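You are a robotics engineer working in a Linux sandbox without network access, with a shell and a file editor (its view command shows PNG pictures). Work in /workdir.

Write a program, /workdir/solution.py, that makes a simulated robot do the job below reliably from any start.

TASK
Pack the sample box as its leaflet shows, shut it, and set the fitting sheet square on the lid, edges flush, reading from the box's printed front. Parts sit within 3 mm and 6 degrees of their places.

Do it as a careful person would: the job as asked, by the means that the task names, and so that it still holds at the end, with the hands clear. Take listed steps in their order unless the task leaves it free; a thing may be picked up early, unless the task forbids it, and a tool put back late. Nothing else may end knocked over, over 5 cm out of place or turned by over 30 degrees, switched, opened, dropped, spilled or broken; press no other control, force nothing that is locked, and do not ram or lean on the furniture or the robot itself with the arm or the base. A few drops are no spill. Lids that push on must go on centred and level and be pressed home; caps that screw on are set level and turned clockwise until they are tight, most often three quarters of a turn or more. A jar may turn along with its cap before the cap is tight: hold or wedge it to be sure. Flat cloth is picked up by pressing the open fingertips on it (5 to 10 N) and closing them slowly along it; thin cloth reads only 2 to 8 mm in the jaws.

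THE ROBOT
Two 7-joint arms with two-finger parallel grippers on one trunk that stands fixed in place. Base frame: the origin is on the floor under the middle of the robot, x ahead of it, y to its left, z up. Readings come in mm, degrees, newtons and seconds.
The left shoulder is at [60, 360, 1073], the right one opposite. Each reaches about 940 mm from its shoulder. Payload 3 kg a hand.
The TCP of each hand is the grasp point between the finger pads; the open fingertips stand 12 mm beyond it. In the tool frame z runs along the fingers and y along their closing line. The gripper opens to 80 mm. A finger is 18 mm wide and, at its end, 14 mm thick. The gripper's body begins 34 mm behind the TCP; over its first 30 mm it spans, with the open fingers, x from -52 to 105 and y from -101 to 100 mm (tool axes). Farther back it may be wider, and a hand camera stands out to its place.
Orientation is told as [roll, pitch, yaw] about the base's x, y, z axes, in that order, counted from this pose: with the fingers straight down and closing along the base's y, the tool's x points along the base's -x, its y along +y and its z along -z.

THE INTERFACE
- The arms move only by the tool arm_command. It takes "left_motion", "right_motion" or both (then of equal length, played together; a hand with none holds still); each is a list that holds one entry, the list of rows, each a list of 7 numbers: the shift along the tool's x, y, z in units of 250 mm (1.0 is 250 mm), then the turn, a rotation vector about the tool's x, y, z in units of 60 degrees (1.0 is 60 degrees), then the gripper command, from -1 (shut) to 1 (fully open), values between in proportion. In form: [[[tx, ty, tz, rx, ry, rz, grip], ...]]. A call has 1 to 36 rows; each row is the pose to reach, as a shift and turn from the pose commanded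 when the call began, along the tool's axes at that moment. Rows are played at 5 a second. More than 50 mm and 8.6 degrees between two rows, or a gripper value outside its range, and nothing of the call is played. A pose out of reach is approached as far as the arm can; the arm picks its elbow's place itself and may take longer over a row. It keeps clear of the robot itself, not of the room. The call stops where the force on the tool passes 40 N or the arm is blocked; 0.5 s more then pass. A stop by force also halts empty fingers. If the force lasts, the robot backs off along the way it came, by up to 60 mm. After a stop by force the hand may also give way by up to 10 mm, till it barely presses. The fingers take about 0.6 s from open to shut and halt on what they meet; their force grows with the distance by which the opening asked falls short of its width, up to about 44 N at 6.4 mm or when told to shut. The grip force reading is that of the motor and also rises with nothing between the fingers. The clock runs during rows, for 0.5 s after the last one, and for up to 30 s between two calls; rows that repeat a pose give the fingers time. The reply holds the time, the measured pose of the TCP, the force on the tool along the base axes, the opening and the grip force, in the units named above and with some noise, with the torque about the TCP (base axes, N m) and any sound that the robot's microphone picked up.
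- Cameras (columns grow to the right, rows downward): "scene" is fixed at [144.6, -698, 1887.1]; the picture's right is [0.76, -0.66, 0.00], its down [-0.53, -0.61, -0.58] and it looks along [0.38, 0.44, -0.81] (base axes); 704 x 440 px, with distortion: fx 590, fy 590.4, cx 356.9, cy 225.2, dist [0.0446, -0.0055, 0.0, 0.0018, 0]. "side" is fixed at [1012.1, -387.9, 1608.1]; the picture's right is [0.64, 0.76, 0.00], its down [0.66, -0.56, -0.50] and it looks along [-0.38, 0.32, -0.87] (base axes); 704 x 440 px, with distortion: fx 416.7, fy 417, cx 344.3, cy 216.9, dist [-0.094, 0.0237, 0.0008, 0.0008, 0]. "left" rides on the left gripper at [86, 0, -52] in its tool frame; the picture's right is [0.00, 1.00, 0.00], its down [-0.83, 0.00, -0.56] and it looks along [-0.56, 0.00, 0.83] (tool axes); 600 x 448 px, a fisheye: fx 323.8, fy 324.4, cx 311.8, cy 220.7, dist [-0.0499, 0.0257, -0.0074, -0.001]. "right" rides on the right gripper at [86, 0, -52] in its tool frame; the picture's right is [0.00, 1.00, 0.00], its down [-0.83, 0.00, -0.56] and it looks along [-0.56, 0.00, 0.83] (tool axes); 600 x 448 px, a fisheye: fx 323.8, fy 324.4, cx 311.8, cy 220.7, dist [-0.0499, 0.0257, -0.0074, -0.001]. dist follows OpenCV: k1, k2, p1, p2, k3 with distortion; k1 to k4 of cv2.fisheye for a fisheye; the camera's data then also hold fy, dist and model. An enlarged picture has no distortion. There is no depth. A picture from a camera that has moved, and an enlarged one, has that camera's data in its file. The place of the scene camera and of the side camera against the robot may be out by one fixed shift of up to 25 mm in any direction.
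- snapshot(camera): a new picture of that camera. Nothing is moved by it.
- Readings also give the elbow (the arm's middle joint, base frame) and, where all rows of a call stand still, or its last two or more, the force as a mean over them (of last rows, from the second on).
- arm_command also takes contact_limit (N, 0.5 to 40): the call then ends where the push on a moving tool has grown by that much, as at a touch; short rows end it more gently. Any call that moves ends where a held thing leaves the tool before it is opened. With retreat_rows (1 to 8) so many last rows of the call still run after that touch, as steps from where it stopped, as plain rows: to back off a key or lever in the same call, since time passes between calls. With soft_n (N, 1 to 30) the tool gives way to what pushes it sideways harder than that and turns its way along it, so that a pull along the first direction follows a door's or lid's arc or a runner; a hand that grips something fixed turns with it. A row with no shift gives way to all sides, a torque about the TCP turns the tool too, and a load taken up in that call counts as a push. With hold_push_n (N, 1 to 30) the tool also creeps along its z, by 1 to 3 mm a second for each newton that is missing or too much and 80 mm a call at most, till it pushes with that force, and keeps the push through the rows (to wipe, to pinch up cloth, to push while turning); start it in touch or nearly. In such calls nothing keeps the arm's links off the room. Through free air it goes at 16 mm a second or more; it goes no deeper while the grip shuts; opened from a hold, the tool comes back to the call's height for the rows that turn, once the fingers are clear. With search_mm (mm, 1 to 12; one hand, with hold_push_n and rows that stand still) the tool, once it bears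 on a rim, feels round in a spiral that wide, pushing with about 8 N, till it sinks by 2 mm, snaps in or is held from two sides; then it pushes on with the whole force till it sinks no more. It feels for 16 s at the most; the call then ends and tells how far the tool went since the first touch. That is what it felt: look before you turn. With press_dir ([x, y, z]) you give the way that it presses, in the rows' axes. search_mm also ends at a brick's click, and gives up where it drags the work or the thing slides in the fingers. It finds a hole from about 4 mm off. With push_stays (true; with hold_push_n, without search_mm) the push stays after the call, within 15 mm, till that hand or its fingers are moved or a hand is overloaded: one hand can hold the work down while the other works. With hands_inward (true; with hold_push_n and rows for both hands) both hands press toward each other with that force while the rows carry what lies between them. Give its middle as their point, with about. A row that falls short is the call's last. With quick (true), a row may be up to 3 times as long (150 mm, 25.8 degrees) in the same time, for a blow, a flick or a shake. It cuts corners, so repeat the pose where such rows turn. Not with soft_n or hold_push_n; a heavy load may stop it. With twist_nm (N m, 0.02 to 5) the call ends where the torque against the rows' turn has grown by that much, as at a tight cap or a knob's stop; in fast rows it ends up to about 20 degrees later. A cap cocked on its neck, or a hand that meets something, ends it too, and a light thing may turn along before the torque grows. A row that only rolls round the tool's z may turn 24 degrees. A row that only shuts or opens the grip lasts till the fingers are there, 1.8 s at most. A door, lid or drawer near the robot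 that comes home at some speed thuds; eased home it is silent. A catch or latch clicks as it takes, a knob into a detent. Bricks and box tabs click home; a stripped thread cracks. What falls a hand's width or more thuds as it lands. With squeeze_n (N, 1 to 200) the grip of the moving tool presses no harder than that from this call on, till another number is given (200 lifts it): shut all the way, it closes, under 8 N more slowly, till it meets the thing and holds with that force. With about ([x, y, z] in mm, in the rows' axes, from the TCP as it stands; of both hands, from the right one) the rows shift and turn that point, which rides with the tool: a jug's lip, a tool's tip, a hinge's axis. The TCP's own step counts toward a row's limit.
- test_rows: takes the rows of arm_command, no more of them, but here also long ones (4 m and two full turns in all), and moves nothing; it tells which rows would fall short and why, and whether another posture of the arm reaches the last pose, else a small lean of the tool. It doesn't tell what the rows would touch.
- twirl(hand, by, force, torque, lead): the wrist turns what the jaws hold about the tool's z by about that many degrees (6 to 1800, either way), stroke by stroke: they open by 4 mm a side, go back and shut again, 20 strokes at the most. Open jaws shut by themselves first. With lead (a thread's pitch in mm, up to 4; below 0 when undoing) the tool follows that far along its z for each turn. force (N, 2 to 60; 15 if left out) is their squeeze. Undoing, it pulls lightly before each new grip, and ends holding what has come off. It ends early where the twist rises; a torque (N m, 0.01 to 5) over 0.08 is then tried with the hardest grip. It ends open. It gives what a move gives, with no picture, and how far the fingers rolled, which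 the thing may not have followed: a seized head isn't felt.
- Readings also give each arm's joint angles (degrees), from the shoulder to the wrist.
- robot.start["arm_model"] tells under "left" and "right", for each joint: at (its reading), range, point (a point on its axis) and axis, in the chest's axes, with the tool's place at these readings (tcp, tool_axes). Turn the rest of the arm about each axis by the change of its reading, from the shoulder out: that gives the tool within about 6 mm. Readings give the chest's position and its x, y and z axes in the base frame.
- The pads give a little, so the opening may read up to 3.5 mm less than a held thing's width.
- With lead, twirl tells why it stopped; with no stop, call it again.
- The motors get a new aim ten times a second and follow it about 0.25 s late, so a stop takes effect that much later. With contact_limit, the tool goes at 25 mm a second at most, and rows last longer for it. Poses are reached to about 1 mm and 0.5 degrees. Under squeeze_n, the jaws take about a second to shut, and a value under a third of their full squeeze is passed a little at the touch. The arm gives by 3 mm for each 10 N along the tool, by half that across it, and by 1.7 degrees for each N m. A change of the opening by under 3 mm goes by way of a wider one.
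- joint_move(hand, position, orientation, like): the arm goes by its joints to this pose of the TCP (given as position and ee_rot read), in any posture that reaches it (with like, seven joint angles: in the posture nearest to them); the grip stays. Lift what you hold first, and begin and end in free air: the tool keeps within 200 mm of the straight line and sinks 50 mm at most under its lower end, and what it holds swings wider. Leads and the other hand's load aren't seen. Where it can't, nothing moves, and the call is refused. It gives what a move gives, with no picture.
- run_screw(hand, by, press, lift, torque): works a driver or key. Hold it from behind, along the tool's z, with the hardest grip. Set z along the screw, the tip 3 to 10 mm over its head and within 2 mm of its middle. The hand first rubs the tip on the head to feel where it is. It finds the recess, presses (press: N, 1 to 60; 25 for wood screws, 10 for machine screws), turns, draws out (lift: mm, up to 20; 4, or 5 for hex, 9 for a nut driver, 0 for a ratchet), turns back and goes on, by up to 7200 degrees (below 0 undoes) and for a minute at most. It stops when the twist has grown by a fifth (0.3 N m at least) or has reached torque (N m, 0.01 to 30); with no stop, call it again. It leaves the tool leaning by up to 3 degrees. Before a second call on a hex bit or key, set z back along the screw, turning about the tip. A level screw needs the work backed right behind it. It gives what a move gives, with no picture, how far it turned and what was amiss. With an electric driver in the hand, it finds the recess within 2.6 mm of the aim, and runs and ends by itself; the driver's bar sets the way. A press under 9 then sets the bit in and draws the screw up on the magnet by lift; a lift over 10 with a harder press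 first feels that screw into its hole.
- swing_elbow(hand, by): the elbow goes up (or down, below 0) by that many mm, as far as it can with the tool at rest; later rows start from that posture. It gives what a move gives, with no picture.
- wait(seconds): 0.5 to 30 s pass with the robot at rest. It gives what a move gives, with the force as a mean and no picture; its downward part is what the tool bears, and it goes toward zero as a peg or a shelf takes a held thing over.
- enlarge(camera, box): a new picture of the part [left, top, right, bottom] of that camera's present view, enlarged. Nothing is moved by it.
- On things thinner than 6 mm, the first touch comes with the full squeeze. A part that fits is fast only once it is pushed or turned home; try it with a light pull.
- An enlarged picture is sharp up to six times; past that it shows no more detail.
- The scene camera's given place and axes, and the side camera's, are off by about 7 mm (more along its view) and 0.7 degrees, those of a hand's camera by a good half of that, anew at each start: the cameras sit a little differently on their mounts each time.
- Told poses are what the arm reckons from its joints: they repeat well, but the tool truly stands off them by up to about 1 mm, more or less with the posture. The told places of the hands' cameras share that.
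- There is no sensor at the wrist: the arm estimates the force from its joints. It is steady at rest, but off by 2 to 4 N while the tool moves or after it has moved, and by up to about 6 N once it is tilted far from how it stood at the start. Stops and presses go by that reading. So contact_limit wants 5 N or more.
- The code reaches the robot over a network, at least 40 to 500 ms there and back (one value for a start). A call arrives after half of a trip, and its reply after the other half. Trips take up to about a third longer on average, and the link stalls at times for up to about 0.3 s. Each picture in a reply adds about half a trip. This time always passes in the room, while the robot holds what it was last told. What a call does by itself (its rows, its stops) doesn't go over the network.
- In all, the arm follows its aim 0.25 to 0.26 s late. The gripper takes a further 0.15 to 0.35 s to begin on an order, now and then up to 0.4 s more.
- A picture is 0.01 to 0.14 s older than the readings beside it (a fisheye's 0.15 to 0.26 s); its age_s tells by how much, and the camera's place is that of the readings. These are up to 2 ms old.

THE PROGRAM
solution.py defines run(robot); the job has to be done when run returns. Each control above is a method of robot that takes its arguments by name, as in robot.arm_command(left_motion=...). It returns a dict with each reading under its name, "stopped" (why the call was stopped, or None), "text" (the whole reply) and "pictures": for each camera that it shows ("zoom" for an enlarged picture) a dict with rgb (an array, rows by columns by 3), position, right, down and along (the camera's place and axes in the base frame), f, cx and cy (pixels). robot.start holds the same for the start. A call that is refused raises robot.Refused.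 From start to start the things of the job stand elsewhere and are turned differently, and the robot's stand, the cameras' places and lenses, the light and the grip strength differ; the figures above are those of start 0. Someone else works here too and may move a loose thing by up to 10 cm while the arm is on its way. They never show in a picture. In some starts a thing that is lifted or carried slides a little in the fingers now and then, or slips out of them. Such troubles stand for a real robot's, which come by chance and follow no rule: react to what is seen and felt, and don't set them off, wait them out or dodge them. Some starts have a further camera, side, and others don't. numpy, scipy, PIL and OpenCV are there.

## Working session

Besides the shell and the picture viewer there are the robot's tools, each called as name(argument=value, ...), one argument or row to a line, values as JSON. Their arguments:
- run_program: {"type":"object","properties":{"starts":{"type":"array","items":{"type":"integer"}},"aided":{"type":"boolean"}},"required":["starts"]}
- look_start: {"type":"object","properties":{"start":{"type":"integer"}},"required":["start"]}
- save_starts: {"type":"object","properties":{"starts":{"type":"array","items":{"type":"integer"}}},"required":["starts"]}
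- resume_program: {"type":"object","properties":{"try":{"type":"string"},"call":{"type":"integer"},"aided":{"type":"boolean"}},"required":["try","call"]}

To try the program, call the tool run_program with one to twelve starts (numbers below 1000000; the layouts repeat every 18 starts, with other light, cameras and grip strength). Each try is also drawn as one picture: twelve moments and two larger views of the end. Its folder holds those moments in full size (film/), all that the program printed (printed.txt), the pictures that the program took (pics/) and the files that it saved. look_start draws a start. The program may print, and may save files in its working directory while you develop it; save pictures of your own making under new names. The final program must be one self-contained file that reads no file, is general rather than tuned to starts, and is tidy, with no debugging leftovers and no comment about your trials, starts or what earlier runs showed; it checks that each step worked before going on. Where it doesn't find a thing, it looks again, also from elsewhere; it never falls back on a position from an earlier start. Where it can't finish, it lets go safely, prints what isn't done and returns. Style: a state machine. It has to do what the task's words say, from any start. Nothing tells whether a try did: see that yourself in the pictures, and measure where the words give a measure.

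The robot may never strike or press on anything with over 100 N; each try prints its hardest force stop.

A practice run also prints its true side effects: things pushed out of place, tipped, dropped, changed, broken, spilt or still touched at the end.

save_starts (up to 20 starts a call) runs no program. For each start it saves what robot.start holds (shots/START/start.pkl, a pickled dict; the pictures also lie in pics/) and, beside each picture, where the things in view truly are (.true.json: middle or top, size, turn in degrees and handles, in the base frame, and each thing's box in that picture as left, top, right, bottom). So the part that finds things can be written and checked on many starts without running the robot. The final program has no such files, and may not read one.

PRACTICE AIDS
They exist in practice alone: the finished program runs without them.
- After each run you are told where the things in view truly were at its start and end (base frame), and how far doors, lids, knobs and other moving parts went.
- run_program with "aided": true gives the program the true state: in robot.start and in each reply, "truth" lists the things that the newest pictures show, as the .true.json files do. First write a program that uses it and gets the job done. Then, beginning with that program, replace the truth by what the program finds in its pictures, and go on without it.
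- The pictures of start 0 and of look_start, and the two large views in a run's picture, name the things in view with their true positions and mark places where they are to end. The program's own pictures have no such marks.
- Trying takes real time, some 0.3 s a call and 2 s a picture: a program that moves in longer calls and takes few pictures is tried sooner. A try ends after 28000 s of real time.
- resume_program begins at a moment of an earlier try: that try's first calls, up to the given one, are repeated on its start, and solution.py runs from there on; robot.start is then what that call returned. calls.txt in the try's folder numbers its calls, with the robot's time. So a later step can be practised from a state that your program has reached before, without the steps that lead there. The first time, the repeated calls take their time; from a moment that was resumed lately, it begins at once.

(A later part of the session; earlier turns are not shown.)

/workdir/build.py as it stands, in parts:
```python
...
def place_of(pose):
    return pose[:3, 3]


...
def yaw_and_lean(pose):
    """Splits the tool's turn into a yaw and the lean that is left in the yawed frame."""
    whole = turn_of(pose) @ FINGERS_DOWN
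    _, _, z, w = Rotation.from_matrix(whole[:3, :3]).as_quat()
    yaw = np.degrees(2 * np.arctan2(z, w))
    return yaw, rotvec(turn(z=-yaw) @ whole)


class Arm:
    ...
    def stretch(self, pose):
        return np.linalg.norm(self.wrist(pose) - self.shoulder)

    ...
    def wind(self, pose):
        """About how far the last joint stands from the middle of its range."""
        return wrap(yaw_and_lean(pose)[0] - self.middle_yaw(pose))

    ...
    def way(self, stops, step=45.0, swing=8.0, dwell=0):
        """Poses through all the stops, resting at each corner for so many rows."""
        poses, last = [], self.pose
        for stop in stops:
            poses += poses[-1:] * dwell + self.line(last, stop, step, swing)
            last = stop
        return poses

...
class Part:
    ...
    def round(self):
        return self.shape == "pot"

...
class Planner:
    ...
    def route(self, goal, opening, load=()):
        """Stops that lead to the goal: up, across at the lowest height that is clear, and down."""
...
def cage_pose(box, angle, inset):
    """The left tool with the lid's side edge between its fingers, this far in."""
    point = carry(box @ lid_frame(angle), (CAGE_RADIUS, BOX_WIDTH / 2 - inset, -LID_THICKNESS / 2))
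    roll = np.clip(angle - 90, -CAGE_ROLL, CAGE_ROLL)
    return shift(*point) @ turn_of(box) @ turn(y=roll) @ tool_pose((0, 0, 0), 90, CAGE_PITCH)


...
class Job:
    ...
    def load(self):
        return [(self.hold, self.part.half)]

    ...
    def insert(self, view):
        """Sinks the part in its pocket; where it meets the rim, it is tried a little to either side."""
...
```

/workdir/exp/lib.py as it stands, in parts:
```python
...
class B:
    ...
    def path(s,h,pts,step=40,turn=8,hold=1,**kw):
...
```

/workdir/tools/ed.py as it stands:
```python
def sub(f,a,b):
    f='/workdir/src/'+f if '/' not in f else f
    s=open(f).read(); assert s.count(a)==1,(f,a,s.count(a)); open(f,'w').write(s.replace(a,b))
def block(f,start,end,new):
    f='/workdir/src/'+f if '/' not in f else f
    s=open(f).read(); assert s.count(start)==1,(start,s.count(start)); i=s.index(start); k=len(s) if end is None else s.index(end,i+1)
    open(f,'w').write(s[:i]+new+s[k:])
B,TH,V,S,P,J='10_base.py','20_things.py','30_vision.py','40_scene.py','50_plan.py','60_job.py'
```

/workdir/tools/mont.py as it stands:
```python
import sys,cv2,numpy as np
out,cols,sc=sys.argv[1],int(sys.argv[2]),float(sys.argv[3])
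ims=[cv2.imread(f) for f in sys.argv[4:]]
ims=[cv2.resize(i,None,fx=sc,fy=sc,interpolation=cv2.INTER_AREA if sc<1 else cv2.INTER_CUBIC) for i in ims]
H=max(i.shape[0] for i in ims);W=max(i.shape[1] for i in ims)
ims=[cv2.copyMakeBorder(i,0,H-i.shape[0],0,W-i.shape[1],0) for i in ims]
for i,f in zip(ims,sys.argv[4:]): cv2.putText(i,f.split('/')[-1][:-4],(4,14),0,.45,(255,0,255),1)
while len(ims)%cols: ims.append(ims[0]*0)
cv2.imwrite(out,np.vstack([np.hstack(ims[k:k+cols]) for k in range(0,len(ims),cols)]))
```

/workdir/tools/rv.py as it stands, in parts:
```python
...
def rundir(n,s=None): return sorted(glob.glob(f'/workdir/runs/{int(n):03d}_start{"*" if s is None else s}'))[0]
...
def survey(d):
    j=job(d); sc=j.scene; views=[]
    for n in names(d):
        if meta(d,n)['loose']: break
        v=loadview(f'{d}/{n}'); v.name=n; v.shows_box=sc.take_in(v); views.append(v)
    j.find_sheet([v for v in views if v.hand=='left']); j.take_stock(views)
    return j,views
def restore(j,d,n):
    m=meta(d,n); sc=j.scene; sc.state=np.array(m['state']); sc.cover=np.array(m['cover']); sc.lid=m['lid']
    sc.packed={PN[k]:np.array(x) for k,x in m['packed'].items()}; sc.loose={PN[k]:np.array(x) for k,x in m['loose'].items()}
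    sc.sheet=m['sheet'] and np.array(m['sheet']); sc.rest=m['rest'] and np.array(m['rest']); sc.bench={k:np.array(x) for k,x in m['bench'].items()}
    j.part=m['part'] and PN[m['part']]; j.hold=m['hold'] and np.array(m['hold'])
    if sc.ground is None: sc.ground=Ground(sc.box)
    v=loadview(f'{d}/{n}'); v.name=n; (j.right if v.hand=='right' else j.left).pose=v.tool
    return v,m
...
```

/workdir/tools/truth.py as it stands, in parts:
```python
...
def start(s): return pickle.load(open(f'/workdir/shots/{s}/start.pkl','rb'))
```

```bash
cd /workdir && sed -n 421,520p src/60_job.py; cat exp/dbg.py; cat mk.sh; cat rv.py; cat ed.py
```

```text
    def dropped(self):
        print(f"The {self.part.name} slipped out of the fingers.")
        self.hold = None
        self.right.move(shift(z=60) @ self.right.pose, step=20.0)
        return self.search

    # States: the sheet

    def locate_sheet(self):
        self.attempt("find the sheet", 6)
        views = []
        for spot in LEFT_VIEWS:
            views.append(self.look_from(self.left, spot))
            if len(views) > 1 and self.find_sheet(views):
                return self.square_sheet if self.sheet_lies_at(LID_TOP) else self.scoop_sheet
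        return self.locate_sheet

    def scoop_sheet(self):
        """Gets the lower finger under the end of the sheet that overhangs its rest, and lifts it into the grip."""
        arm, scene = self.left, self.scene
        self.attempt("pick up the sheet", 4)
        if not self.sheet_lies_at(REST_SIZE[2]):
            raise Trouble("the sheet lies flat on the bench")
        end = turn(z=0 if scene.sheet[0, 0] > 0 else 180)

        def pose(*stage):
            return scoop_pose(scene.sheet @ end, REST_SIZE[0] / 2, *stage)

        def before(back):
            return shift(*(scene.sheet @ end)[:3, :3] @ [-back, 0, -2.5]) @ pose(0, SCOOP_SLOPE, FULL_OPENING)

        self.fly(arm, shift(z=150) @ before(35))
        arm.read(self.robot.swing_elbow(hand=arm.name, by=-200))
        if not (arm.move(shift(z=30) @ before(35), step=20.0) and arm.move(before(35), step=5.0, contact_limit=9)):
            return self.locate_sheet
        sheet = scene.fit_sheet(scene.sheet, [self.look(arm)], 2.0)
        if sheet is None:
            return self.locate_sheet
        scene.sheet = sheet
        arm.settle(before(30))
        arm.move(before(0), step=6.0, contact_limit=9)
        for stage in SCOOP:
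            arm.move(pose(*stage), jaws=stage[2], step=5.0, swing=3.0)
        arm.grip(0.0, squeeze_n=200)
        self.sheet_hold = end
        scene.sheet = None
        return self.lay_sheet

    def lay_sheet(self):
        """Brings the sheet round over the lid, rests its far end there and lowers the near one."""
        arm, scene = self.left, self.scene
        place = scene.sheet_place @ self.sheet_hold @ shift(-SHEET_RUN_ON)

        def pose(*stage):
            return scoop_pose(place, SHEET_LENGTH / 2, *stage)

        landing = pose(UNSCOOP[0][0], UNSCOOP[0][1], 0)
        lifted = shift(z=70) @ arm.pose
        steep = [shift(*at[:2, 3], TABLE + 285) @ turn_of(at) @ turn(x=40) for at in (lifted, landing)]
        steep = [shift(*50 * at[:3, 2] * [1, 1, 0]) @ at for at in steep]
        arrived = arm.move(lifted, step=15.0) and arm.move(*steep, shift(z=40) @ landing, step=25.0, swing=5.0)
        if arrived and arm.move(shift(z=1) @ landing, step=8.0):
            for stage in UNSCOOP:
                arm.move(pose(*stage), jaws=stage[2], step=5.0, swing=3.0)
            arm.move(shift(*-36 * place[:3, 0]) @ arm.pose, step=3.0)
        self.sheet_hold = None
        arm.move(shift(z=100) @ arm.pose, step=25.0)
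        return self.locate_sheet

    def square_sheet(self):
        """Slides the sheet with the fingertips until its edges are flush with the lid's."""
        arm, scene = self.left, self.scene
        self.attempt("square the sheet", 8)
        view = self.look_from(arm, (-70, 0, 270, 0, 16))
        scene.sheet = scene.fit_sheet(scene.sheet, [view], 4.0)
        if scene.sheet is None:
            return self.locate_sheet
        distance, angle = gap(scene.sheet, scene.sheet_place)
        off = np.linalg.norm((scene.sheet - scene.sheet_place)[:2, 3])
        if off < 0.8 and angle < 0.4:
            self.sheet_set = True
            return None
        press = shift(*(scene.sheet[:2, 3] + scene.box[:2, 3]) / 2, scene.sheet_place[2, 3] + TIP) @ turn_of(scene.box) @ FINGERS_DOWN
        correction = levelled(scene.sheet_place) @ inverse(shift(z=scene.sheet_place[2, 3] - scene.sheet[2, 3]) @ scene.sheet)
        self.slide(arm, press, correction, 6.0)
        scene.sheet = scene.sheet_place
        return self.square_sheet

    def let_go(self):
        """Puts down whatever a hand still holds."""
        if self.hold is not None:
            arm = self.right
            arm.move(shift(z=TABLE - (arm.pose @ self.hold)[2, 3]) @ arm.pose, step=5.0, contact_limit=7)
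            self.release(self.span + RELEASE_SWING, UP)


def run(robot):
    Job(robot).run()
import json, time, traceback
_T={}; _N=[0]; _J=[None]
_TN={'rail':'sample rail','small block':'small show block','medium block':'medium show block','large block':'large show block','white pot':'white cap pot','orange pack':'orange seal pack','yellow pot':'yellow grease pot'}
np.set_printoptions(precision=2,suppress=True,linewidth=200)
def _f(p): return 'None' if p is None else f'{place_of(p)} {rotvec(p)}'
class _R:
    def __init__(s,r): s.r=r; s.start=r.start; s.Refused=r.Refused; s.n=0; s.t=0
    def __getattr__(s,k):
        def call(**a):
            try: z=getattr(s.r,k)(**a)
            except s.r.Refused as e: print('  REFUSED',k,e); raise
            s.n+=1; s.t=z.get('time_s',s.t); s.last=z
            for t in z.get('truth') or []: _T[t['name']]=t
            if z.get('stopped'): print(f'  #{s.n} STOP',z['stopped'][:200])
            if z.get('heard'): print(f'  #{s.n} heard',z['heard'])
            if k=='test_rows' and 'fall short' in z['text']: print(f'  #{s.n} test:',z['text'][:160].replace('\n',' '))
            if k=='arm_command': s.cmd=z
            return z
        return call
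def _wrap(cls,name,after):
    f=getattr(cls,name)
    def g(*a,**k):
        r=f(*a,**k); after(r,*a,**k); return r
    setattr(cls,name,g)
def _pic(v,arm):
    j=_J[0]; z=j.robot.last; p=z['pictures'][arm.name]; n=f'v{j.robot.n:03d}'; v.name=n
    cv2.imwrite(n+'.png',p['rgb'][:,:,::-1]); d={k:(x.tolist() if hasattr(x,'tolist') else x) for k,x in p.items() if k!='rgb'}
    sc=j.scene; d.update(tool=arm.pose.tolist(),width=arm.opening,hand=arm.name,truth=z.get('truth'),state=sc.state.tolist(),cover=sc.cover.tolist(),lid=sc.lid,
        part=j.part and j.part.name,hold=None if j.hold is None else j.hold.tolist(),packed={p.name:q.tolist() for p,q in sc.packed.items()},loose={p.name:q.tolist() for p,q in sc.loose.items()},
        sheet=None if sc.sheet is None else sc.sheet.tolist(),rest=None if sc.rest is None else sc.rest.tolist(),bench={k:x.tolist() for k,x in sc.bench.items()})
    json.dump(d,open(n+'.json','w'))
_wrap(Arm,'picture',_pic)
def _play(r,arm,poses,*a,**k):
    if not r: print(f'  #{_J[0].robot.n} short',arm.name,np.array(gap(arm.pose,poses[-1])),'joints',_J[0].robot.cmd[arm.name+'_joint angles'],'F',_J[0].robot.cmd[arm.name+'_contact_force'],'w',arm.opening)
_wrap(Arm,'play',_play)
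_wrap(Scene,'take_in',lambda r,s,v: None if r else print('  ',v.name,'no box'))
def _held(r,s,part,hold,v):
    o='' if r is None or not v.shows_box else 'in box '+_f(inverse(s.box@part.seat())@v.true_tool@r)
    print('  ',v.name,'held w',v.opening,'d',_f(None if r is None else r@inverse(hold)),o)
_wrap(Scene,'fit_held',_held)
_wrap(Scene,'fit_in_box',lambda r,s,p,v: print('  ',v.name,'pocket',r[1],_f(None if r[0] is None else inverse(s.box@p.seat())@r[0])))
_wrap(Scene,'lid_angle',lambda r,s,v: print('  ',v.name,'lid',r and round(r,1),_T.get('sample box lid',{}).get('now','')))
_wrap(Scene,'find_part',lambda r,s,p,vs: print('   find',p.name,r and carry(inverse(s.box),place_of(s.loose[p])).round(),vs[-1].name))
_wrap(Scene,'fit_sheet',lambda r,s,p,vs,*a: print('  ',vs[-1].name,'sheet',_f(None if r is None else inverse(s.sheet_place)@r)))
_wrap(Planner,'parking',lambda r,s,p,h,w: print('   parking',r and _f(inverse(s.scene.box)@r.tool@h)))
def _state(name):
    f=getattr(Job,name)
    def g(j,*a):
        print(f'#{j.robot.n} t={j.robot.t:.0f} {name}',j.part.name if j.part and name in('pick','search','set_aside','pack') else '',
              *([round(yaw_and_lean(a[1])[0]),yaw_and_lean(a[1])[1].round(),'jaws',a[0].jaws,'out',a[0].out] if name=='close_on' else []))
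        return f(j,*a)
    setattr(Job,name,g)
for _n in 'drag survey search raise_lid open_lid shut_lid pick close_on set_aside pack withdraw dropped locate_sheet scoop_sheet lay_sheet square_sheet'.split(): _state(_n)
def run(robot):
    j=_J[0]=Job(_R(robot))
    try: j.run()
    except Exception: traceback.print_exc(); print(traceback.format_exc()[-600:])
    print('calls',j.robot.n,'time',j.robot.t,'cpu',round(time.process_time()))
cd /workdir
python3 - "$@" <<'P'
import sys,glob
parts=[open(f).read().strip('\n') for f in sorted(glob.glob('src/*.py'))]
open('build.py','w').write('\n\n\n'.join(parts)+'\n')
parts+=[open(f'exp/{n}.py').read().strip('\n') for n in sys.argv[1:]]
open('solution.py','w').write('\n\n\n'.join(parts)+'\n')
P
python3 -m py_compile solution.pycat: rv.py: No such file or directory
cat: ed.py: No such file or directory
```

```bash
cd /workdir && ls runs shots 2>/dev/null | head -120; python3 - <<'E'
import pickle,glob,json
s=pickle.load(open(sorted(glob.glob('shots/*/start.pkl'))[0],'rb'))
print(json.dumps(s['arm_model'])[:3000])
print([k for k in s])
E
```

```text
runs:
002_start0
003_start0
004_start0
005_start0
006_start0
007_start0
008_start1
008_start11
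009_start1
009_start10
009_start13
009_start16
009_start17
009_start2
009_start3
009_start4
009_start6
009_start7
010_start2
011_start2
012_start0
012_start2
012_start8
013_start2
014_start2
015_start2
016_start2
017_start2
018_start2
019_start2
020_start2
021_start0
021_start2
021_start8
022_start2
023_start0
023_start1
023_start2
023_start3

shots:
0
1
10
11
12
13
14
15
16
17
2
3
4
5
6
7
8
9
{"left": {"at": [26.73, -1.2, 9.02, 128.26, 0.22, 52.95, 35.62], "range": [[-164.0, 164.0], [-99.0, 99.0], [-164.0, 164.0], [6.0, 174.0], [-164.0, 164.0], [-33.0, 179.0], [-209.0, 119.0]], "point": [[60.0, 360.0, 0.0], [60.0, 360.0, 0.0], [54.1, 363.0, 315.9], [121.0, 314.8, 317.6], [410.4, 107.2, 152.0], [410.4, 107.2, 152.0], [481.9, 56.0, 44.9]], "axis": [[0.0, 0.0, -1.0], [0.4498, 0.8931, 0.0], [0.0187, -0.0094, -0.9998], [0.5842, 0.8116, 0.0033], [-0.6487, 0.4645, 0.6029], [0.5824, 0.8129, 0.0002], [0.0002, -0.0004, 1.0]], "slides": [false, false, false, false, false, false, false], "tcp": [481.9, 56.0, -55.1], "tool_axes": [[-1.0, -0.0001, 0.0002], [-0.0001, 1.0, 0.0004], [-0.0002, 0.0004, -1.0]]}, "right": {"at": [-0.83, -31.44, 4.37, 161.92, 3.03, 49.53, 0.92], "range": [[-164.0, 164.0], [-99.0, 99.0], [-164.0, 164.0], [6.0, 174.0], [-164.0, 164.0], [-33.0, 179.0], [-209.0, 119.0]], "point": [[60.0, -360.0, 0.0], [60.0, -360.0, 0.0], [-104.8, -357.6, 269.6], [-34.6, -352.3, 312.5], [310.8, -342.3, 125.7], [310.8, -342.3, 125.7], [398.7, -340.8, 18.6]], "axis": [[0.0, 0.0, 1.0], [0.0144, 0.9999, 0.0], [-0.5216, 0.0075, 0.8532], [-0.0506, 0.9979, -0.0398], [0.7601, 0.0127, -0.6496], [-0.0164, 0.9999, 0.0004], [-0.0007, 0.0004, -1.0]], "slides": [false, false, false, false, false, false, false], "tcp": [398.6, -340.8, -81.4], "tool_axes": [[-1.0, -0.0004, 0.0007], [-0.0004, 1.0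, 0.0004], [-0.0007, 0.0004, -1.0]]}}
['stopped', 'text', 'time_s', 'left_position', 'left_ee_rot', 'left_contact_force', 'left_moment', 'left_gripper_width', 'left_gripper_force', 'left_joint angles', 'left_elbow', 'right_position', 'right_ee_rot', 'right_contact_force', 'right_moment', 'right_gripper_width', 'right_gripper_force', 'right_joint angles', 'right_elbow', 'chest position', 'chest axes', 'pictures', 'arm_model']
```

```bash
cd /workdir && ls . tools exp; cat tools/rv.py tools/ed.py; cat exp/e3.py | head -80
```

```text
.:
__pycache__
build.py
exp
mk.sh
pics
runs
shots
solution.py
src
start0
tools

exp:
dbg.py
e1.py
e2.py
e3.py
e4.py
e5.py
e6.py
e7.py
lib.py

tools:
cam.py
ds.py
ed.py
hb.py
hv.py
measure_box.py
mont.py
pv.py
rel.py
rv.py
t7.py
t8.py
t9.py
tr.py
truth.py
import sys; sys.path.insert(0,'/workdir/tools')
from ds import *
import pickle,os
np.set_printoptions(precision=2,suppress=True,linewidth=200)
class RB: pass
PN={p.name:p for p in PARTS}
def rundir(n,s=None): return sorted(glob.glob(f'/workdir/runs/{int(n):03d}_start{"*" if s is None else s}'))[0]
def meta(d,n): return json.load(open(f'{d}/{n}.json'))
def names(d): return sorted(os.path.basename(f)[:-5] for f in glob.glob(d+'/v[0-9]*.json'))
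def job(d):
    s=int(d.split('start')[1])%18; rb=RB(); rb.start=pickle.load(open(f'/workdir/shots/{s}/start.pkl','rb')); return Job(rb)
def survey(d):
    j=job(d); sc=j.scene; views=[]
    for n in names(d):
        if meta(d,n)['loose']: break
        v=loadview(f'{d}/{n}'); v.name=n; v.shows_box=sc.take_in(v); views.append(v)
    j.find_sheet([v for v in views if v.hand=='left']); j.take_stock(views)
    return j,views
def restore(j,d,n):
    m=meta(d,n); sc=j.scene; sc.state=np.array(m['state']); sc.cover=np.array(m['cover']); sc.lid=m['lid']
    sc.packed={PN[k]:np.array(x) for k,x in m['packed'].items()}; sc.loose={PN[k]:np.array(x) for k,x in m['loose'].items()}
    sc.sheet=m['sheet'] and np.array(m['sheet']); sc.rest=m['rest'] and np.array(m['rest']); sc.bench={k:np.array(x) for k,x in m['bench'].items()}
    j.part=m['part'] and PN[m['part']]; j.hold=m['hold'] and np.array(m['hold'])
    if sc.ground is None: sc.ground=Ground(sc.box)
    v=loadview(f'{d}/{n}'); v.name=n; (j.right if v.hand=='right' else j.left).pose=v.tool
    return v,m
def hmap(j,things=(),k=3):
    g=j.scene.ground; g.distance(np.zeros(3)); H=(g.distances<0).sum(2)*6
    im=cv2.applyColorMap(np.uint8(np.clip(H*1.5,0,255)),cv2.COLORMAP_JET); im[(H==0)&g.bench]=(120,150,170); im=cv2.resize(im,None,fx=k,fy=k,interpolation=0)
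    for t in things:
        if 'size' in t:
            c=carry(inverse(g.frame)@shift(*t['centre'])@turn(z=t['yaw']),np.array([[1,1,0],[1,-1,0],[-1,-1,0],[-1,1,0]])*t['size']/2)
            cv2.polylines(im,[np.int32((c[:,1::-1]-[MAP_ZONE[1][0],MAP_ZONE[0][0]])/6*k+k/2)],True,(255,255,255))
    return np.ascontiguousarray(im[::-1,::-1]),H
def sub(f,a,b):
    f='/workdir/src/'+f if '/' not in f else f
    s=open(f).read(); assert s.count(a)==1,(f,a,s.count(a)); open(f,'w').write(s.replace(a,b))
def block(f,start,end,new):
    f='/workdir/src/'+f if '/' not in f else f
    s=open(f).read(); assert s.count(start)==1,(start,s.count(start)); i=s.index(start); k=len(s) if end is None else s.index(end,i+1)
    open(f,'w').write(s[:i]+new+s[k:])
B,TH,V,S,P,J='10_base.py','20_things.py','30_vision.py','40_scene.py','50_plan.py','60_job.py'
def run(robot):
    b=B(robot); CAMS.update(robot.start['pictures'])
    c,R,yaw=boxframe(b)
    def lidpt(a,r,off,y):
        a=np.radians(a); return c+R@np.array([76-r*np.cos(a)+off*np.sin(a),y,58+r*np.sin(a)+off*np.cos(a)])
    def lid(tag):
        b.snap('side'); print(tag,'lid',b.T['sample box lid']['now'],b.T['white sample box']['centre'],b.T['white sample box']['yaw'],b.r.get('heard'))
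    def sheet(tag,name=None):
        b.snap('left',name); t=b.T['fitting sheet']; print(tag,t['centre'],t['yaw'],t['tilt'],b.r['left_contact_force'],b.r['left_gripper_width'])
    def Q(a): return R@RY(np.clip(a-90,-35,35))@E(0,86,90)
    b.move('right',[450,-380,1000],E(0,0,0))
    b.path('left',[([600,250,1000],R@E(0,20,45),50),(lidpt(150,120,0,150)+[0,0,60],Q(150),50),(lidpt(150,120,0,150),Q(150),50)])
    b.path('left',[(lidpt(150,120,0,107),Q(150))],step=15); b.snap('left','l0'); lid('in')
    b.grip('left',30)
    a0=150
    for a1 in[85,75,55,47]:
        b.path('left',[(lidpt(a,120,0,107),Q(a),30 if a>125 or a<55 else 10) for a in np.linspace(a0,a1,2+int(abs(a0-a1)/5))],step=15); lid('pushed %d'%a1)
        b.grip('left',80); robot.wait(seconds=5); lid('left'); a0=a1
        b.grip('left',30)
    b.path('left',[(lidpt(a,120,0,107),Q(a),30) for a in np.linspace(a0,25,6)],step=10); lid('low')
    b.move('left',lidpt(25,120,0,140),step=10); lid('out')
    b.move('left',lidpt(25,120,0,140)+[0,0,120])
    # sheet
    t=b.T['fitting sheet']; S=RZ(t['yaw']); sc=np.array([*t['centre'][:2],765.])
    def hp(edge,S,th,w,zc=2):
        Q=S@RY(-(90-th))@E(0,0,-90); up=S@np.array([np.sin(np.radians(th)),0,np.cos(np.radians(th))])
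        return edge+up*w/2-Q[:,2]*zc,Q,w
    def edge(phi,d=8): return sc+S@np.array([72-(177-d)*np.cos(np.radians(phi)),0,(177-d)*np.sin(np.radians(phi))])
    p,q,w=hp(edge(0)+S@[-35,0,-3],S,42,80,-8)
    b.path('left',[([600,200,1000],E(0,0,0),80),(p+[0,0,120],q,80)]); print(b.r['left_joint angles'])
    b.r=robot.swing_elbow(hand='left',by=-200); print(b.r['left_joint angles'])
    b.path('left',[(p,q)],step=15); b.show('left')
    b.path('left',[hp(edge(0)+[0,0,-2.5],S,42,80,-8)],step=8); sheet('under','s1')
    for i,(f,th,w) in enumerate([(2,40,80),(6,33,70),(10,26,56),(14,20,40),(18,19,20),(20,20,8)]):
        b.path('left',[hp(edge(f),S,th,w,-8)],step=5,turn=3); sheet('lift %d'%f,'t%d'%i)
    b.path('left',[hp(edge(20),S,20,0,-8)],step=2); b.grip('left',0); sheet('shut'); print(b.r['left_joint angles'])
    p,q=b.pose('left'); b.move('left',p+[0,0,100],step=15); sheet('up','t6')
```

```bash
cd /workdir && sed -n 1,200p runs/023_start0/printed.txt | cut -c1-220 | tail -70; echo; tail -40 runs/023_start2/printed.txt | cut -c1-220
```

```text
#0 t=0 survey 
   v011 no box
   v024 sheet [-200.42  -49.17  -25.5 ] [ 0.    0.   93.05]
   find rail [ 218. -269.   10.] v024
   find small block [-127. -330.   10.] v024
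   find medium block [ 153. -109.   12.] v024
   find large block [ 107. -196.   13.] v024
   find white pot [ 107. -291.   13.] v024
   find orange pack [ -48. -233.   12.] v024
   find yellow pot [  40. -156.   14.] v024
#24 t=42 pick rail
  #27 short right [288.4    0.44] joints [-4.5, 58.8, 26.8, 25.1, -22.8, 98.4, -1.6] F [0.5, 0.9, 1.7] w 35.8
#27 t=62 pick rail
   v030 no box
#30 t=65 close_on  9 [0. 0. 0.] jaws 36.0 out [0. 0. 1.]
   v038 no box
   v038 held w 19.8 d [-0.08 -0.28  0.33] [ 0.03 -0.01  0.11] 
#38 t=76 pack rail
   v040 held w 19.8 d [-0.33 -0.19  0.11] [ 0.01 -0.03  0.02] in box [-0.2   0.64 47.83] [-10.05  -0.13  -0.33]
   v043 held w 19.8 d [-0.01 -0.08  0.03] [ 0.   -0.01  0.01] in box [-0.35  1.84 15.99] [-10.31   0.15   0.13]
   v046 held w 19.8 d [-0.03  0.03  0.07] [-0.01 -0.04 -0.03] in box [-0.13  0.82  2.88] [-10.19   0.19  -0.29]
   v050 pocket True [-0.43  0.7  -0.1 ] [0.02 0.03 0.18]
Packed the rail.
#50 t=96 pick small block
   v053 no box
#53 t=101 close_on  -61 [-0.  0. -0.] jaws 42.0 out [0. 0. 1.]
   v061 no box
   v061 held w 25.4 d [-0.5  -0.46 -0.18] [ 0.06  0.02 -0.04] 
#61 t=112 pack small block
   v063 held w 25.4 d [ 0.02  0.   -0.05] [ 0.05  0.18 -0.03] in box [-1.67 -0.5  47.36] [  0.82   0.26 179.87]
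   v066 held w 25.4 d [ 0.05  0.03 -0.06] [0.04 0.08 0.  ] in box [-0.48  0.48 15.4 ] [ -0.15   0.24 179.88]
   v069 held w 25.4 d [0.05 0.   0.03] [0.03 0.08 0.  ] in box [-0.44 -0.41  6.  ] [  0.07  -0.79 179.85]
   v073 pocket True [ 0.35 -0.28 -0.04] [-0.    0.07  0.09]
Packed the small block.
#73 t=131 raise_lid 
  #78 short left [193.76 105.86] joints [14.4, 63.7, 13.6, 26.2, 2.2, 114.3, 43.4] F [0.2, -0.2, 3.0] w 49.9
   v081 lid 150.0 150.0
#81 t=151 raise_lid 
  #85 short left [192.65 106.13] joints [14.0, 62.8, 14.0, 28.1, 1.9, 113.3, 43.1] F [0.3, 0.3, 0.6] w 49.9
   v088 lid 150.0 150.0
#88 t=168 raise_lid 
  #92 short left [192.69 105.94] joints [13.5, 62.8, 15.4, 28.2, 0.8, 113.3, 43.5] F [0.0, 0.7, 2.3] w 49.9
   v095 lid 150.1 150.0
#95 t=185 raise_lid 
  #99 short left [192.9  106.24] joints [13.4, 63.0, 16.6, 27.9, -0.5, 113.4, 43.6] F [0.4, 1.5, 2.3] w 49.9
   v102 lid 150.1 150.0
#102 t=203 raise_lid 
Stopped: could not get at what lies under the lid
Not done: pack the medium block, pack the large block, pack the white pot, pack the orange pack, pack the yellow pot, shut the lid, set the sheet on the lid
calls 103 time 207.4 cpu 18

   find yellow pot False v411
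   v411 held w 48.5 d [-0.06  0.    0.02] [-0.03  0.33 -0.  ] 
#411 t=559 withdraw 
   v413 held w 48.5 d [-0.07 -0.06 -0.07] [ 0.01  0.02 -0.02] in box [ 1.01 -0.56 64.53] [-0.42 -0.33 -0.27]
#413 t=561 pack orange pack
   v415 held w 48.5 d [ 0.19  0.02 -0.06] [-0.05 -0.15  0.01] in box [ 0.06 -0.41 47.81] [ 0.12 -0.04 -0.22]
   v418 no box
   v418 held w 48.5 d [-0.14  0.02  0.12] [ 0.01  0.27 -0.03] 
#418 t=566 withdraw 
   v420 held w 48.5 d [-0.07 -0.03 -0.07] [ 0.02 -0.01 -0.04] in box [ 0.44 -0.11 64.08] [-0.49 -0.25  0.27]
#420 t=568 pack orange pack
   v422 held w 48.5 d [ 0.13  0.05 -0.08] [ 0.   -0.   -0.05] in box [ 0.07  0.39 47.59] [-0.08 -0.02 -0.15]
   v425 no box
   v425 held w 48.5 d [-0.1   0.03  0.15] [ 0.02  0.27 -0.05] 
#425 t=573 withdraw 
   v427 held w 48.5 d [-0.16 -0.06 -0.11] [ 0.04  0.17 -0.04] in box [-0.2  -0.66 63.83] [-0.5  -0.08 -0.06]
#427 t=576 pack orange pack
   v429 held w 48.5 d [ 0.21  0.04 -0.1 ] [ 0.02 -0.03 -0.05] in box [ 0.66 -0.13 48.15] [-0.07  0.17  0.48]
   v432 no box
   v432 held w 48.5 d [ 0.3   0.03 -0.33] [ 0.05 -0.41 -0.06] 
#432 t=581 withdraw 
   v434 held w 48.5 d [-0.19 -0.04  0.2 ] [ 0.    0.29 -0.02] in box [ 0.68 -0.31 63.58] [-0.13 -0.44 -0.15]
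#434 t=583 pack orange pack
   v436 held w 48.5 d [-0.    0.04  0.01] [-0.02  0.11 -0.03] in box [-0.04 -0.3  48.12] [-0.06  0.12  0.19]
   v439 no box
   v439 held w 48.5 d [ 0.21  0.03 -0.33] [ 0.08 -0.42 -0.08] 
#439 t=588 withdraw 
   v441 held w 48.5 d [-0.15 -0.07  0.28] [-0.02  0.29  0.01] in box [-0.13 -0.45 63.75] [ 0.01 -0.29 -0.18]
#441 t=590 pack orange pack
   v443 held w 48.5 d [-0.    0.02  0.06] [-0.09 -0.    0.04] in box [-0.03 -0.35 48.42] [-0.   -0.19 -0.17]
   v446 no box
   v446 held w 48.1 d [-0.35  0.03  2.75] [-0.09  0.92  0.07] 
#446 t=595 withdraw 
   v448 held w 48.1 d [-0.16 -0.1   0.06] [-0.05  0.19  0.05] in box [-0.34 -0.09 64.02] [-1.08  0.17 -0.22]
#448 t=597 pack orange pack
Stopped: could not get the orange pack into its pocket
  #449 STOP stopped in row 13 (right hand): the force on the tool changed by as much as was asked; the commanded pose now lies on the row's line, as far along as the tool got
  #449 short right [46.17  0.18] joints [-0.9, 49.1, 38.0, 100.9, -40.7, 45.2, -114.3] F [-0.1, -1.7, 0.5] w 48.1
Not done: pack the orange pack, pack the yellow pot, shut the lid, set the sheet on the lid
calls 454 time 611.6 cpu 67
```

```bash
cd /workdir && sed -n 74,80p runs/023_start0/calls.txt | cut -c1-600; cat tools/ds.py | head -40; cat tools/t8.py
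```

```text
74 134.5 s arm_command
75 137.8 s arm_command
76 140.8 s arm_command
77 141.1 s snapshot
78 143.3 s arm_command
79 146.9 s arm_command
80 150.8 s arm_command
import sys; sys.path[:0]=['/workdir','/workdir/tools']
import json,glob,time,cv2,numpy as np
from build import *
from cam import loadpic
NAMES=dict(zip(['sample rail','small show block','medium show block','large show block','white cap pot','orange seal pack','yellow grease pot'],PARTS))
TN={p:n for n,p in NAMES.items()}
SETS=sorted(glob.glob('/workdir/runs/009_start*'),key=lambda d:int(d.split('start')[1]))
def loadview(path,hand=None):
    p=loadpic(path); n=path.split('/')[-1]
    return View(p,hand or p.get('hand') or ('left' if n[0]=='L' else 'right'),np.array(p['tool']),p['width'])
def T(d): return json.load(open(d+'/T.json'))
def truepose(t,part=None):
    return shift(*t['centre'][:2],TABLE+part.half[2])@turn(z=t['yaw'])
def truebox(T):
    t=T['white sample box']; return shift(*t['centre'][:2],TABLE)@turn(z=t['yaw']+90)
def draw(view,items,scale=2,img=None,cuboids=()):
    im=cv2.resize(view.rgb[:,:,::-1].clip(0,255).astype(np.uint8),None,fx=scale,fy=scale,interpolation=cv2.INTER_CUBIC) if img is None else img
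    for pose,outline,col in items:
        e=outline(carry(inverse(pose),view.eye)); P=carry(pose,e[:,0]); P=P[view.sees(P,cuboids)]
        for u in (view.pixels(P)+.5)*scale-.5: cv2.circle(im,(int(u[0]*16),int(u[1]*16)),16,col,-1,cv2.LINE_AA,4)
    return im
import sys; sys.path.insert(0,'/workdir/tools')
from ds import *
import pickle
class RB: pass
def setup(d):
    s=int(d.split('start')[1]); rb=RB(); rb.start=pickle.load(open(f'/workdir/shots/{s}/start.pkl','rb'))
    j=Job(rb); sc=j.scene; Tt=T(d); views=[]
    for n in ['R0','R1','R3','R4','R5','R6','L0','L1','L2','L3']:
        v=loadview(f'{d}/{n}'); sc.take_in(v); views.append(v)
    j.find_sheet(views[6:]); j.take_stock(views)
    for p in PARTS:
        if p not in sc.loose: sc.loose[p]=truepose(Tt[TN[p]],p)
    return j,views,Tt
if __name__=='__main__':
  ims=[]
  for d in SETS:
    j,views,Tt=setup(d); sc=j.scene; g=sc.ground
    g.distance(np.zeros(3)); H=(g.distances<0).sum(2)*6
    im=cv2.applyColorMap(np.uint8(np.clip(H,0,255)),cv2.COLORMAP_JET); im[(H==0)&g.bench]=(120,150,170); im=cv2.resize(im,None,fx=3,fy=3,interpolation=0)
    for n,t in Tt.items():
        if 'size' in t:
            c=carry(inverse(g.frame)@shift(*t['centre'])@turn(z=t['yaw']),np.array([[1,1,0],[1,-1,0],[-1,-1,0],[-1,1,0]])*t['size']/2)
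            cv2.polylines(im,[np.int32((c[:,1::-1]-[MAP_ZONE[1][0],MAP_ZONE[0][0]])/2+1)],True,(255,255,255))
    ims.append(im[::-1,::-1])
  cv2.imwrite('/tmp/a.png',np.vstack([np.hstack(ims[k:k+3]) for k in(0,3,6)]))
```

```bash
cd /workdir && sh mk.sh dbg && cat > /tmp/t1.py <<'E'
import sys; sys.path.insert(0,'/workdir/tools')
from rv import *
d=rundir(23,0); j,views=survey(d); v,m=restore(j,d,'v077'); sc=j.scene; arm=j.left
print(sc.state[12:], place_of(arm.pose))
goal=cage_pose(sc.box,150,-40)
st=j.planners[arm].route(goal,80)
for s in st: print('stop',place_of(s),yaw_and_lean(s))
for p in arm.way(st,40,7.5,1): print(place_of(p),round(yaw_and_lean(p)[0]),yaw_and_lean(p)[1],round(arm.stretch(p)),round(arm.wind(p)))
E
python3 /tmp/t1.py; python3 - <<'E'
import json,glob,numpy as np
for s in range(18):
    t=json.load(open(glob.glob(f'/workdir/shots/{s}/pics/*scene.true.json')[0]))
    t=t if isinstance(t,list) else t.get('things',t)
    T={x['name']:x for x in t}
    if s==0: print([ (x['name']) for x in t])
    b=T['white sample box']; print(s,b['centre'],b['yaw']+90,[ (n,T[n].get('centre'),T[n].get('yaw')) for n in T if 'leaflet' in n or 'sheet'==n[-5:]])
E
```

```text
[629.25 -47.91 729.69  -1.5 ] [696.38  92.59 989.15]
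stop [ 696.38   92.59 1009.15] (np.float64(8.456694067554759), array([ 0.07, 22.08, -0.  ]))
stop [ 813.58   94.32 1009.15] (np.float64(120.2004713237123), array([48.98, 69.57, -0.  ]))
stop [813.58  94.32 846.6 ] (np.float64(120.2004713237123), array([48.98, 69.57, -0.  ]))
[ 696.38   92.59 1009.15] 8 [ 0.07 22.08  0.  ] 693 72
[ 696.38   92.59 1009.15] 8 [ 0.07 22.08  0.  ] 693 72
[ 702.24   92.68 1009.15] 14 [ 2.51 24.45  0.  ] 707 78
[ 708.1    92.77 1009.15] 20 [ 4.96 26.83  0.  ] 720 82
[ 713.96   92.85 1009.15] 25 [ 7.41 29.2  -0.  ] 732 87
[ 719.82   92.94 1009.15] 31 [ 9.85 31.58 -0.  ] 744 92
[ 725.68   93.03 1009.15] 36 [12.3  33.95 -0.  ] 754 96
[ 731.54   93.11 1009.15] 42 [14.74 36.33 -0.  ] 762 101
[ 737.4    93.2  1009.15] 48 [17.19 38.7  -0.  ] 769 105
[ 743.26   93.29 1009.15] 53 [19.63 41.08 -0.  ] 773 110
[ 749.12   93.37 1009.15] 59 [22.08 43.45  0.  ] 776 114
[ 754.98   93.46 1009.15] 64 [24.53 45.83 -0.  ] 776 118
[ 760.84   93.54 1009.15] 70 [26.97 48.2  -0.  ] 774 123
[ 766.7    93.63 1009.15] 76 [29.42 50.58 -0.  ] 770 127
[ 772.56   93.72 1009.15] 81 [31.86 52.95 -0.  ] 764 132
[ 778.42   93.8  1009.15] 87 [34.31 55.33 -0.  ] 756 137
[ 784.28   93.89 1009.15] 92 [36.76 57.7  -0.  ] 747 142
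[ 790.14   93.98 1009.15] 98 [39.2  60.07 -0.  ] 736 147
[ 796.     94.06 1009.15] 103 [41.65 62.45 -0.  ] 724 152
[ 801.86   94.15 1009.15] 109 [44.09 64.82 -0.  ] 712 158
[ 807.72   94.24 1009.15] 115 [46.54 67.2  -0.  ] 699 164
[ 813.58   94.32 1009.15] 120 [48.98 69.57 -0.  ] 687 170
[ 813.58   94.32 1009.15] 120 [48.98 69.57 -0.  ] 687 170
[813.58  94.32 976.64] 120 [48.98 69.57 -0.  ] 690 170
[813.58  94.32 944.13] 120 [48.98 69.57 -0.  ] 694 170
[813.58  94.32 911.62] 120 [48.98 69.57 -0.  ] 699 170
[813.58  94.32 879.11] 120 [48.98 69.57 -0.  ] 706 170
[813.58  94.32 846.6 ] 120 [48.98 69.57 -0.  ] 713 170
['white sample box', 'sample rail', 'large show block', 'medium show block', 'small show block', 'yellow grease pot', 'white cap pot', 'orange seal pack', 'fitting sheet', 'blue camera head', 'sheet rest', 'green magnet head', 'sample box lid', 'tool block', 'red probe head', 'dock post']
0 [624.0, -48.0, 759.0] -2.0 [('fitting sheet', [582.0, 154.0, 765.0], 1.0)]
1 [684.0, 89.0, 759.0] -10.0 [('fitting sheet', [708.0, 332.0, 765.0], 11.0)]
2 [643.0, -8.0, 759.0] -8.0 [('fitting sheet', [708.0, 239.0, 765.0], -26.0)]
3 [579.0, -33.0, 759.0] -2.0 [('fitting sheet', [750.0, 175.0, 765.0], -3.0)]
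4 [585.0, -50.0, 759.0] -3.0 [('fitting sheet', [660.0, 163.0, 765.0], 5.0)]
5 [594.0, -115.0, 759.0] 3.0 [('fitting sheet', [617.0, 108.0, 765.0], -5.0)]
6 [621.0, -54.0, 759.0] -1.0 [('fitting sheet', [600.0, 154.0, 765.0], 1.0)]
7 [576.0, -79.0, 759.0] 2.0 [('fitting sheet', [726.0, 159.0, 765.0], -6.0)]
8 [621.0, -32.0, 759.0] 7.0 [('fitting sheet', [659.0, 192.0, 765.0], 5.0)]
9 [566.0, 49.0, 759.0] -8.0 [('fitting sheet', [680.0, 290.0, 765.0], 17.0)]
10 [596.0, -53.0, 759.0] 11.0 [('fitting sheet', [615.0, 190.0, 765.0], -17.0)]
11 [680.0, -100.0, 759.0] 0.0 [('fitting sheet', [750.0, 128.0, 765.0], -17.0)]
12 [631.0, 101.0, 759.0] -1.0 [('fitting sheet', [707.0, 348.0, 765.0], 8.0)]
13 [607.0, 49.0, 759.0] 0.0 [('fitting sheet', [705.0, 288.0, 765.0], 10.0)]
14 [584.0, -34.0, 759.0] 2.0 [('fitting sheet', [610.0, 192.0, 765.0], -14.0)]
15 [619.0, 59.0, 759.0] 5.0 [('fitting sheet', [715.0, 272.0, 765.0], -2.0)]
16 [628.0, 15.0, 759.0] -6.0 [('fitting sheet', [680.0, 250.0, 765.0], -11.0)]
17 [611.0, 85.0, 759.0] 2.0 [('fitting sheet', [716.0, 315.0, 765.0], 4.0)]
```

```bash
cd /workdir && rm -f /tmp/a.png; python3 tools/mont.py /tmp/a.png 2 1.0 shots/1/pics/*scene.png shots/8/pics/*scene.png shots/3/pics/*scene.png shots/11/pics/*scene.png; python3 - <<'E'
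import json,glob,numpy as np
for s in range(18):
    T={}
    for f in glob.glob(f'/workdir/shots/{s}/pics/*.true.json'):
        t=json.load(open(f)); t=t if isinstance(t,list) else t.get('things',t)
        T.update({x['name']:x for x in t})
    print(s,[(n[:6],[int(c) for c in T[n]['centre']],T[n].get('yaw'),T[n].get('size') if s==0 else '') for n in T if any(k in n for k in('leaf','dock','tool bl','rail'))])
E
```

```text
0 [('sample', [833, -325, 740], 9.0, [140.0, 20.0, 20.0]), ('tool b', [665, -438, 763], -90.0, [54.0, 250.0, 66.0]), ('dock p', [645, -528, 775], -94.0, [32.0, 44.0, 90.0])]
1 [('sample', [829, -166, 740], 175.0, ''), ('tool b', [715, -288, 763], -90.0, ''), ('dock p', [695, -378, 775], -94.0, '')]
2 [('sample', [800, -215, 740], -48.0, ''), ('dock p', [645, -478, 775], -94.0, ''), ('tool b', [665, -388, 763], -90.0, '')]
3 [('sample', [772, -231, 740], -19.0, ''), ('tool b', [665, -438, 763], -90.0, '')]
4 [('sample', [812, -141, 740], -111.0, ''), ('tool b', [665, -438, 763], -90.0, '')]
5 [('sample', [746, -264, 740], -101.0, ''), ('tool b', [665, -488, 763], -90.0, ''), ('dock p', [645, -578, 775], -94.0, '')]
6 [('sample', [830, -331, 740], -44.0, ''), ('tool b', [665, -438, 763], -90.0, ''), ('dock p', [645, -528, 775], -94.0, '')]
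7 [('sample', [842, -341, 740], -137.0, ''), ('tool b', [665, -438, 763], -90.0, ''), ('dock p', [645, -528, 775], -94.0, '')]
8 [('sample', [794, -274, 740], 100.0, ''), ('tool b', [665, -438, 763], -90.0, '')]
9 [('sample', [793, -226, 740], 123.0, ''), ('tool b', [665, -338, 763], -90.0, '')]
10 [('sample', [791, -312, 740], -91.0, ''), ('tool b', [665, -438, 763], -90.0, ''), ('dock p', [645, -528, 775], -94.0, '')]
11 [('sample', [887, -326, 740], 106.0, '')]
12 [('sample', [791, -196, 740], 8.0, ''), ('tool b', [665, -288, 763], -90.0, ''), ('dock p', [645, -378, 775], -94.0, '')]
13 [('sample', [881, -265, 740], 42.0, ''), ('tool b', [665, -338, 763], -90.0, '')]
14 [('sample', [782, -248, 740], -90.0, ''), ('tool b', [665, -438, 763], -90.0, ''), ('dock p', [645, -528, 775], -94.0, '')]
15 [('sample', [856, -119, 740], 132.0, ''), ('tool b', [715, -338, 763], -90.0, ''), ('dock p', [695, -428, 775], -94.0, '')]
16 [('sample', [800, -107, 740], 42.0, ''), ('tool b', [665, -388, 763], -90.0, ''), ('dock p', [645, -478, 775], -94.0, '')]
17 [('sample', [787, 6, 740], 20.0, ''), ('tool b', [665, -288, 763], -90.0, ''), ('dock p', [745, -378, 775], -85.0, '')]
```

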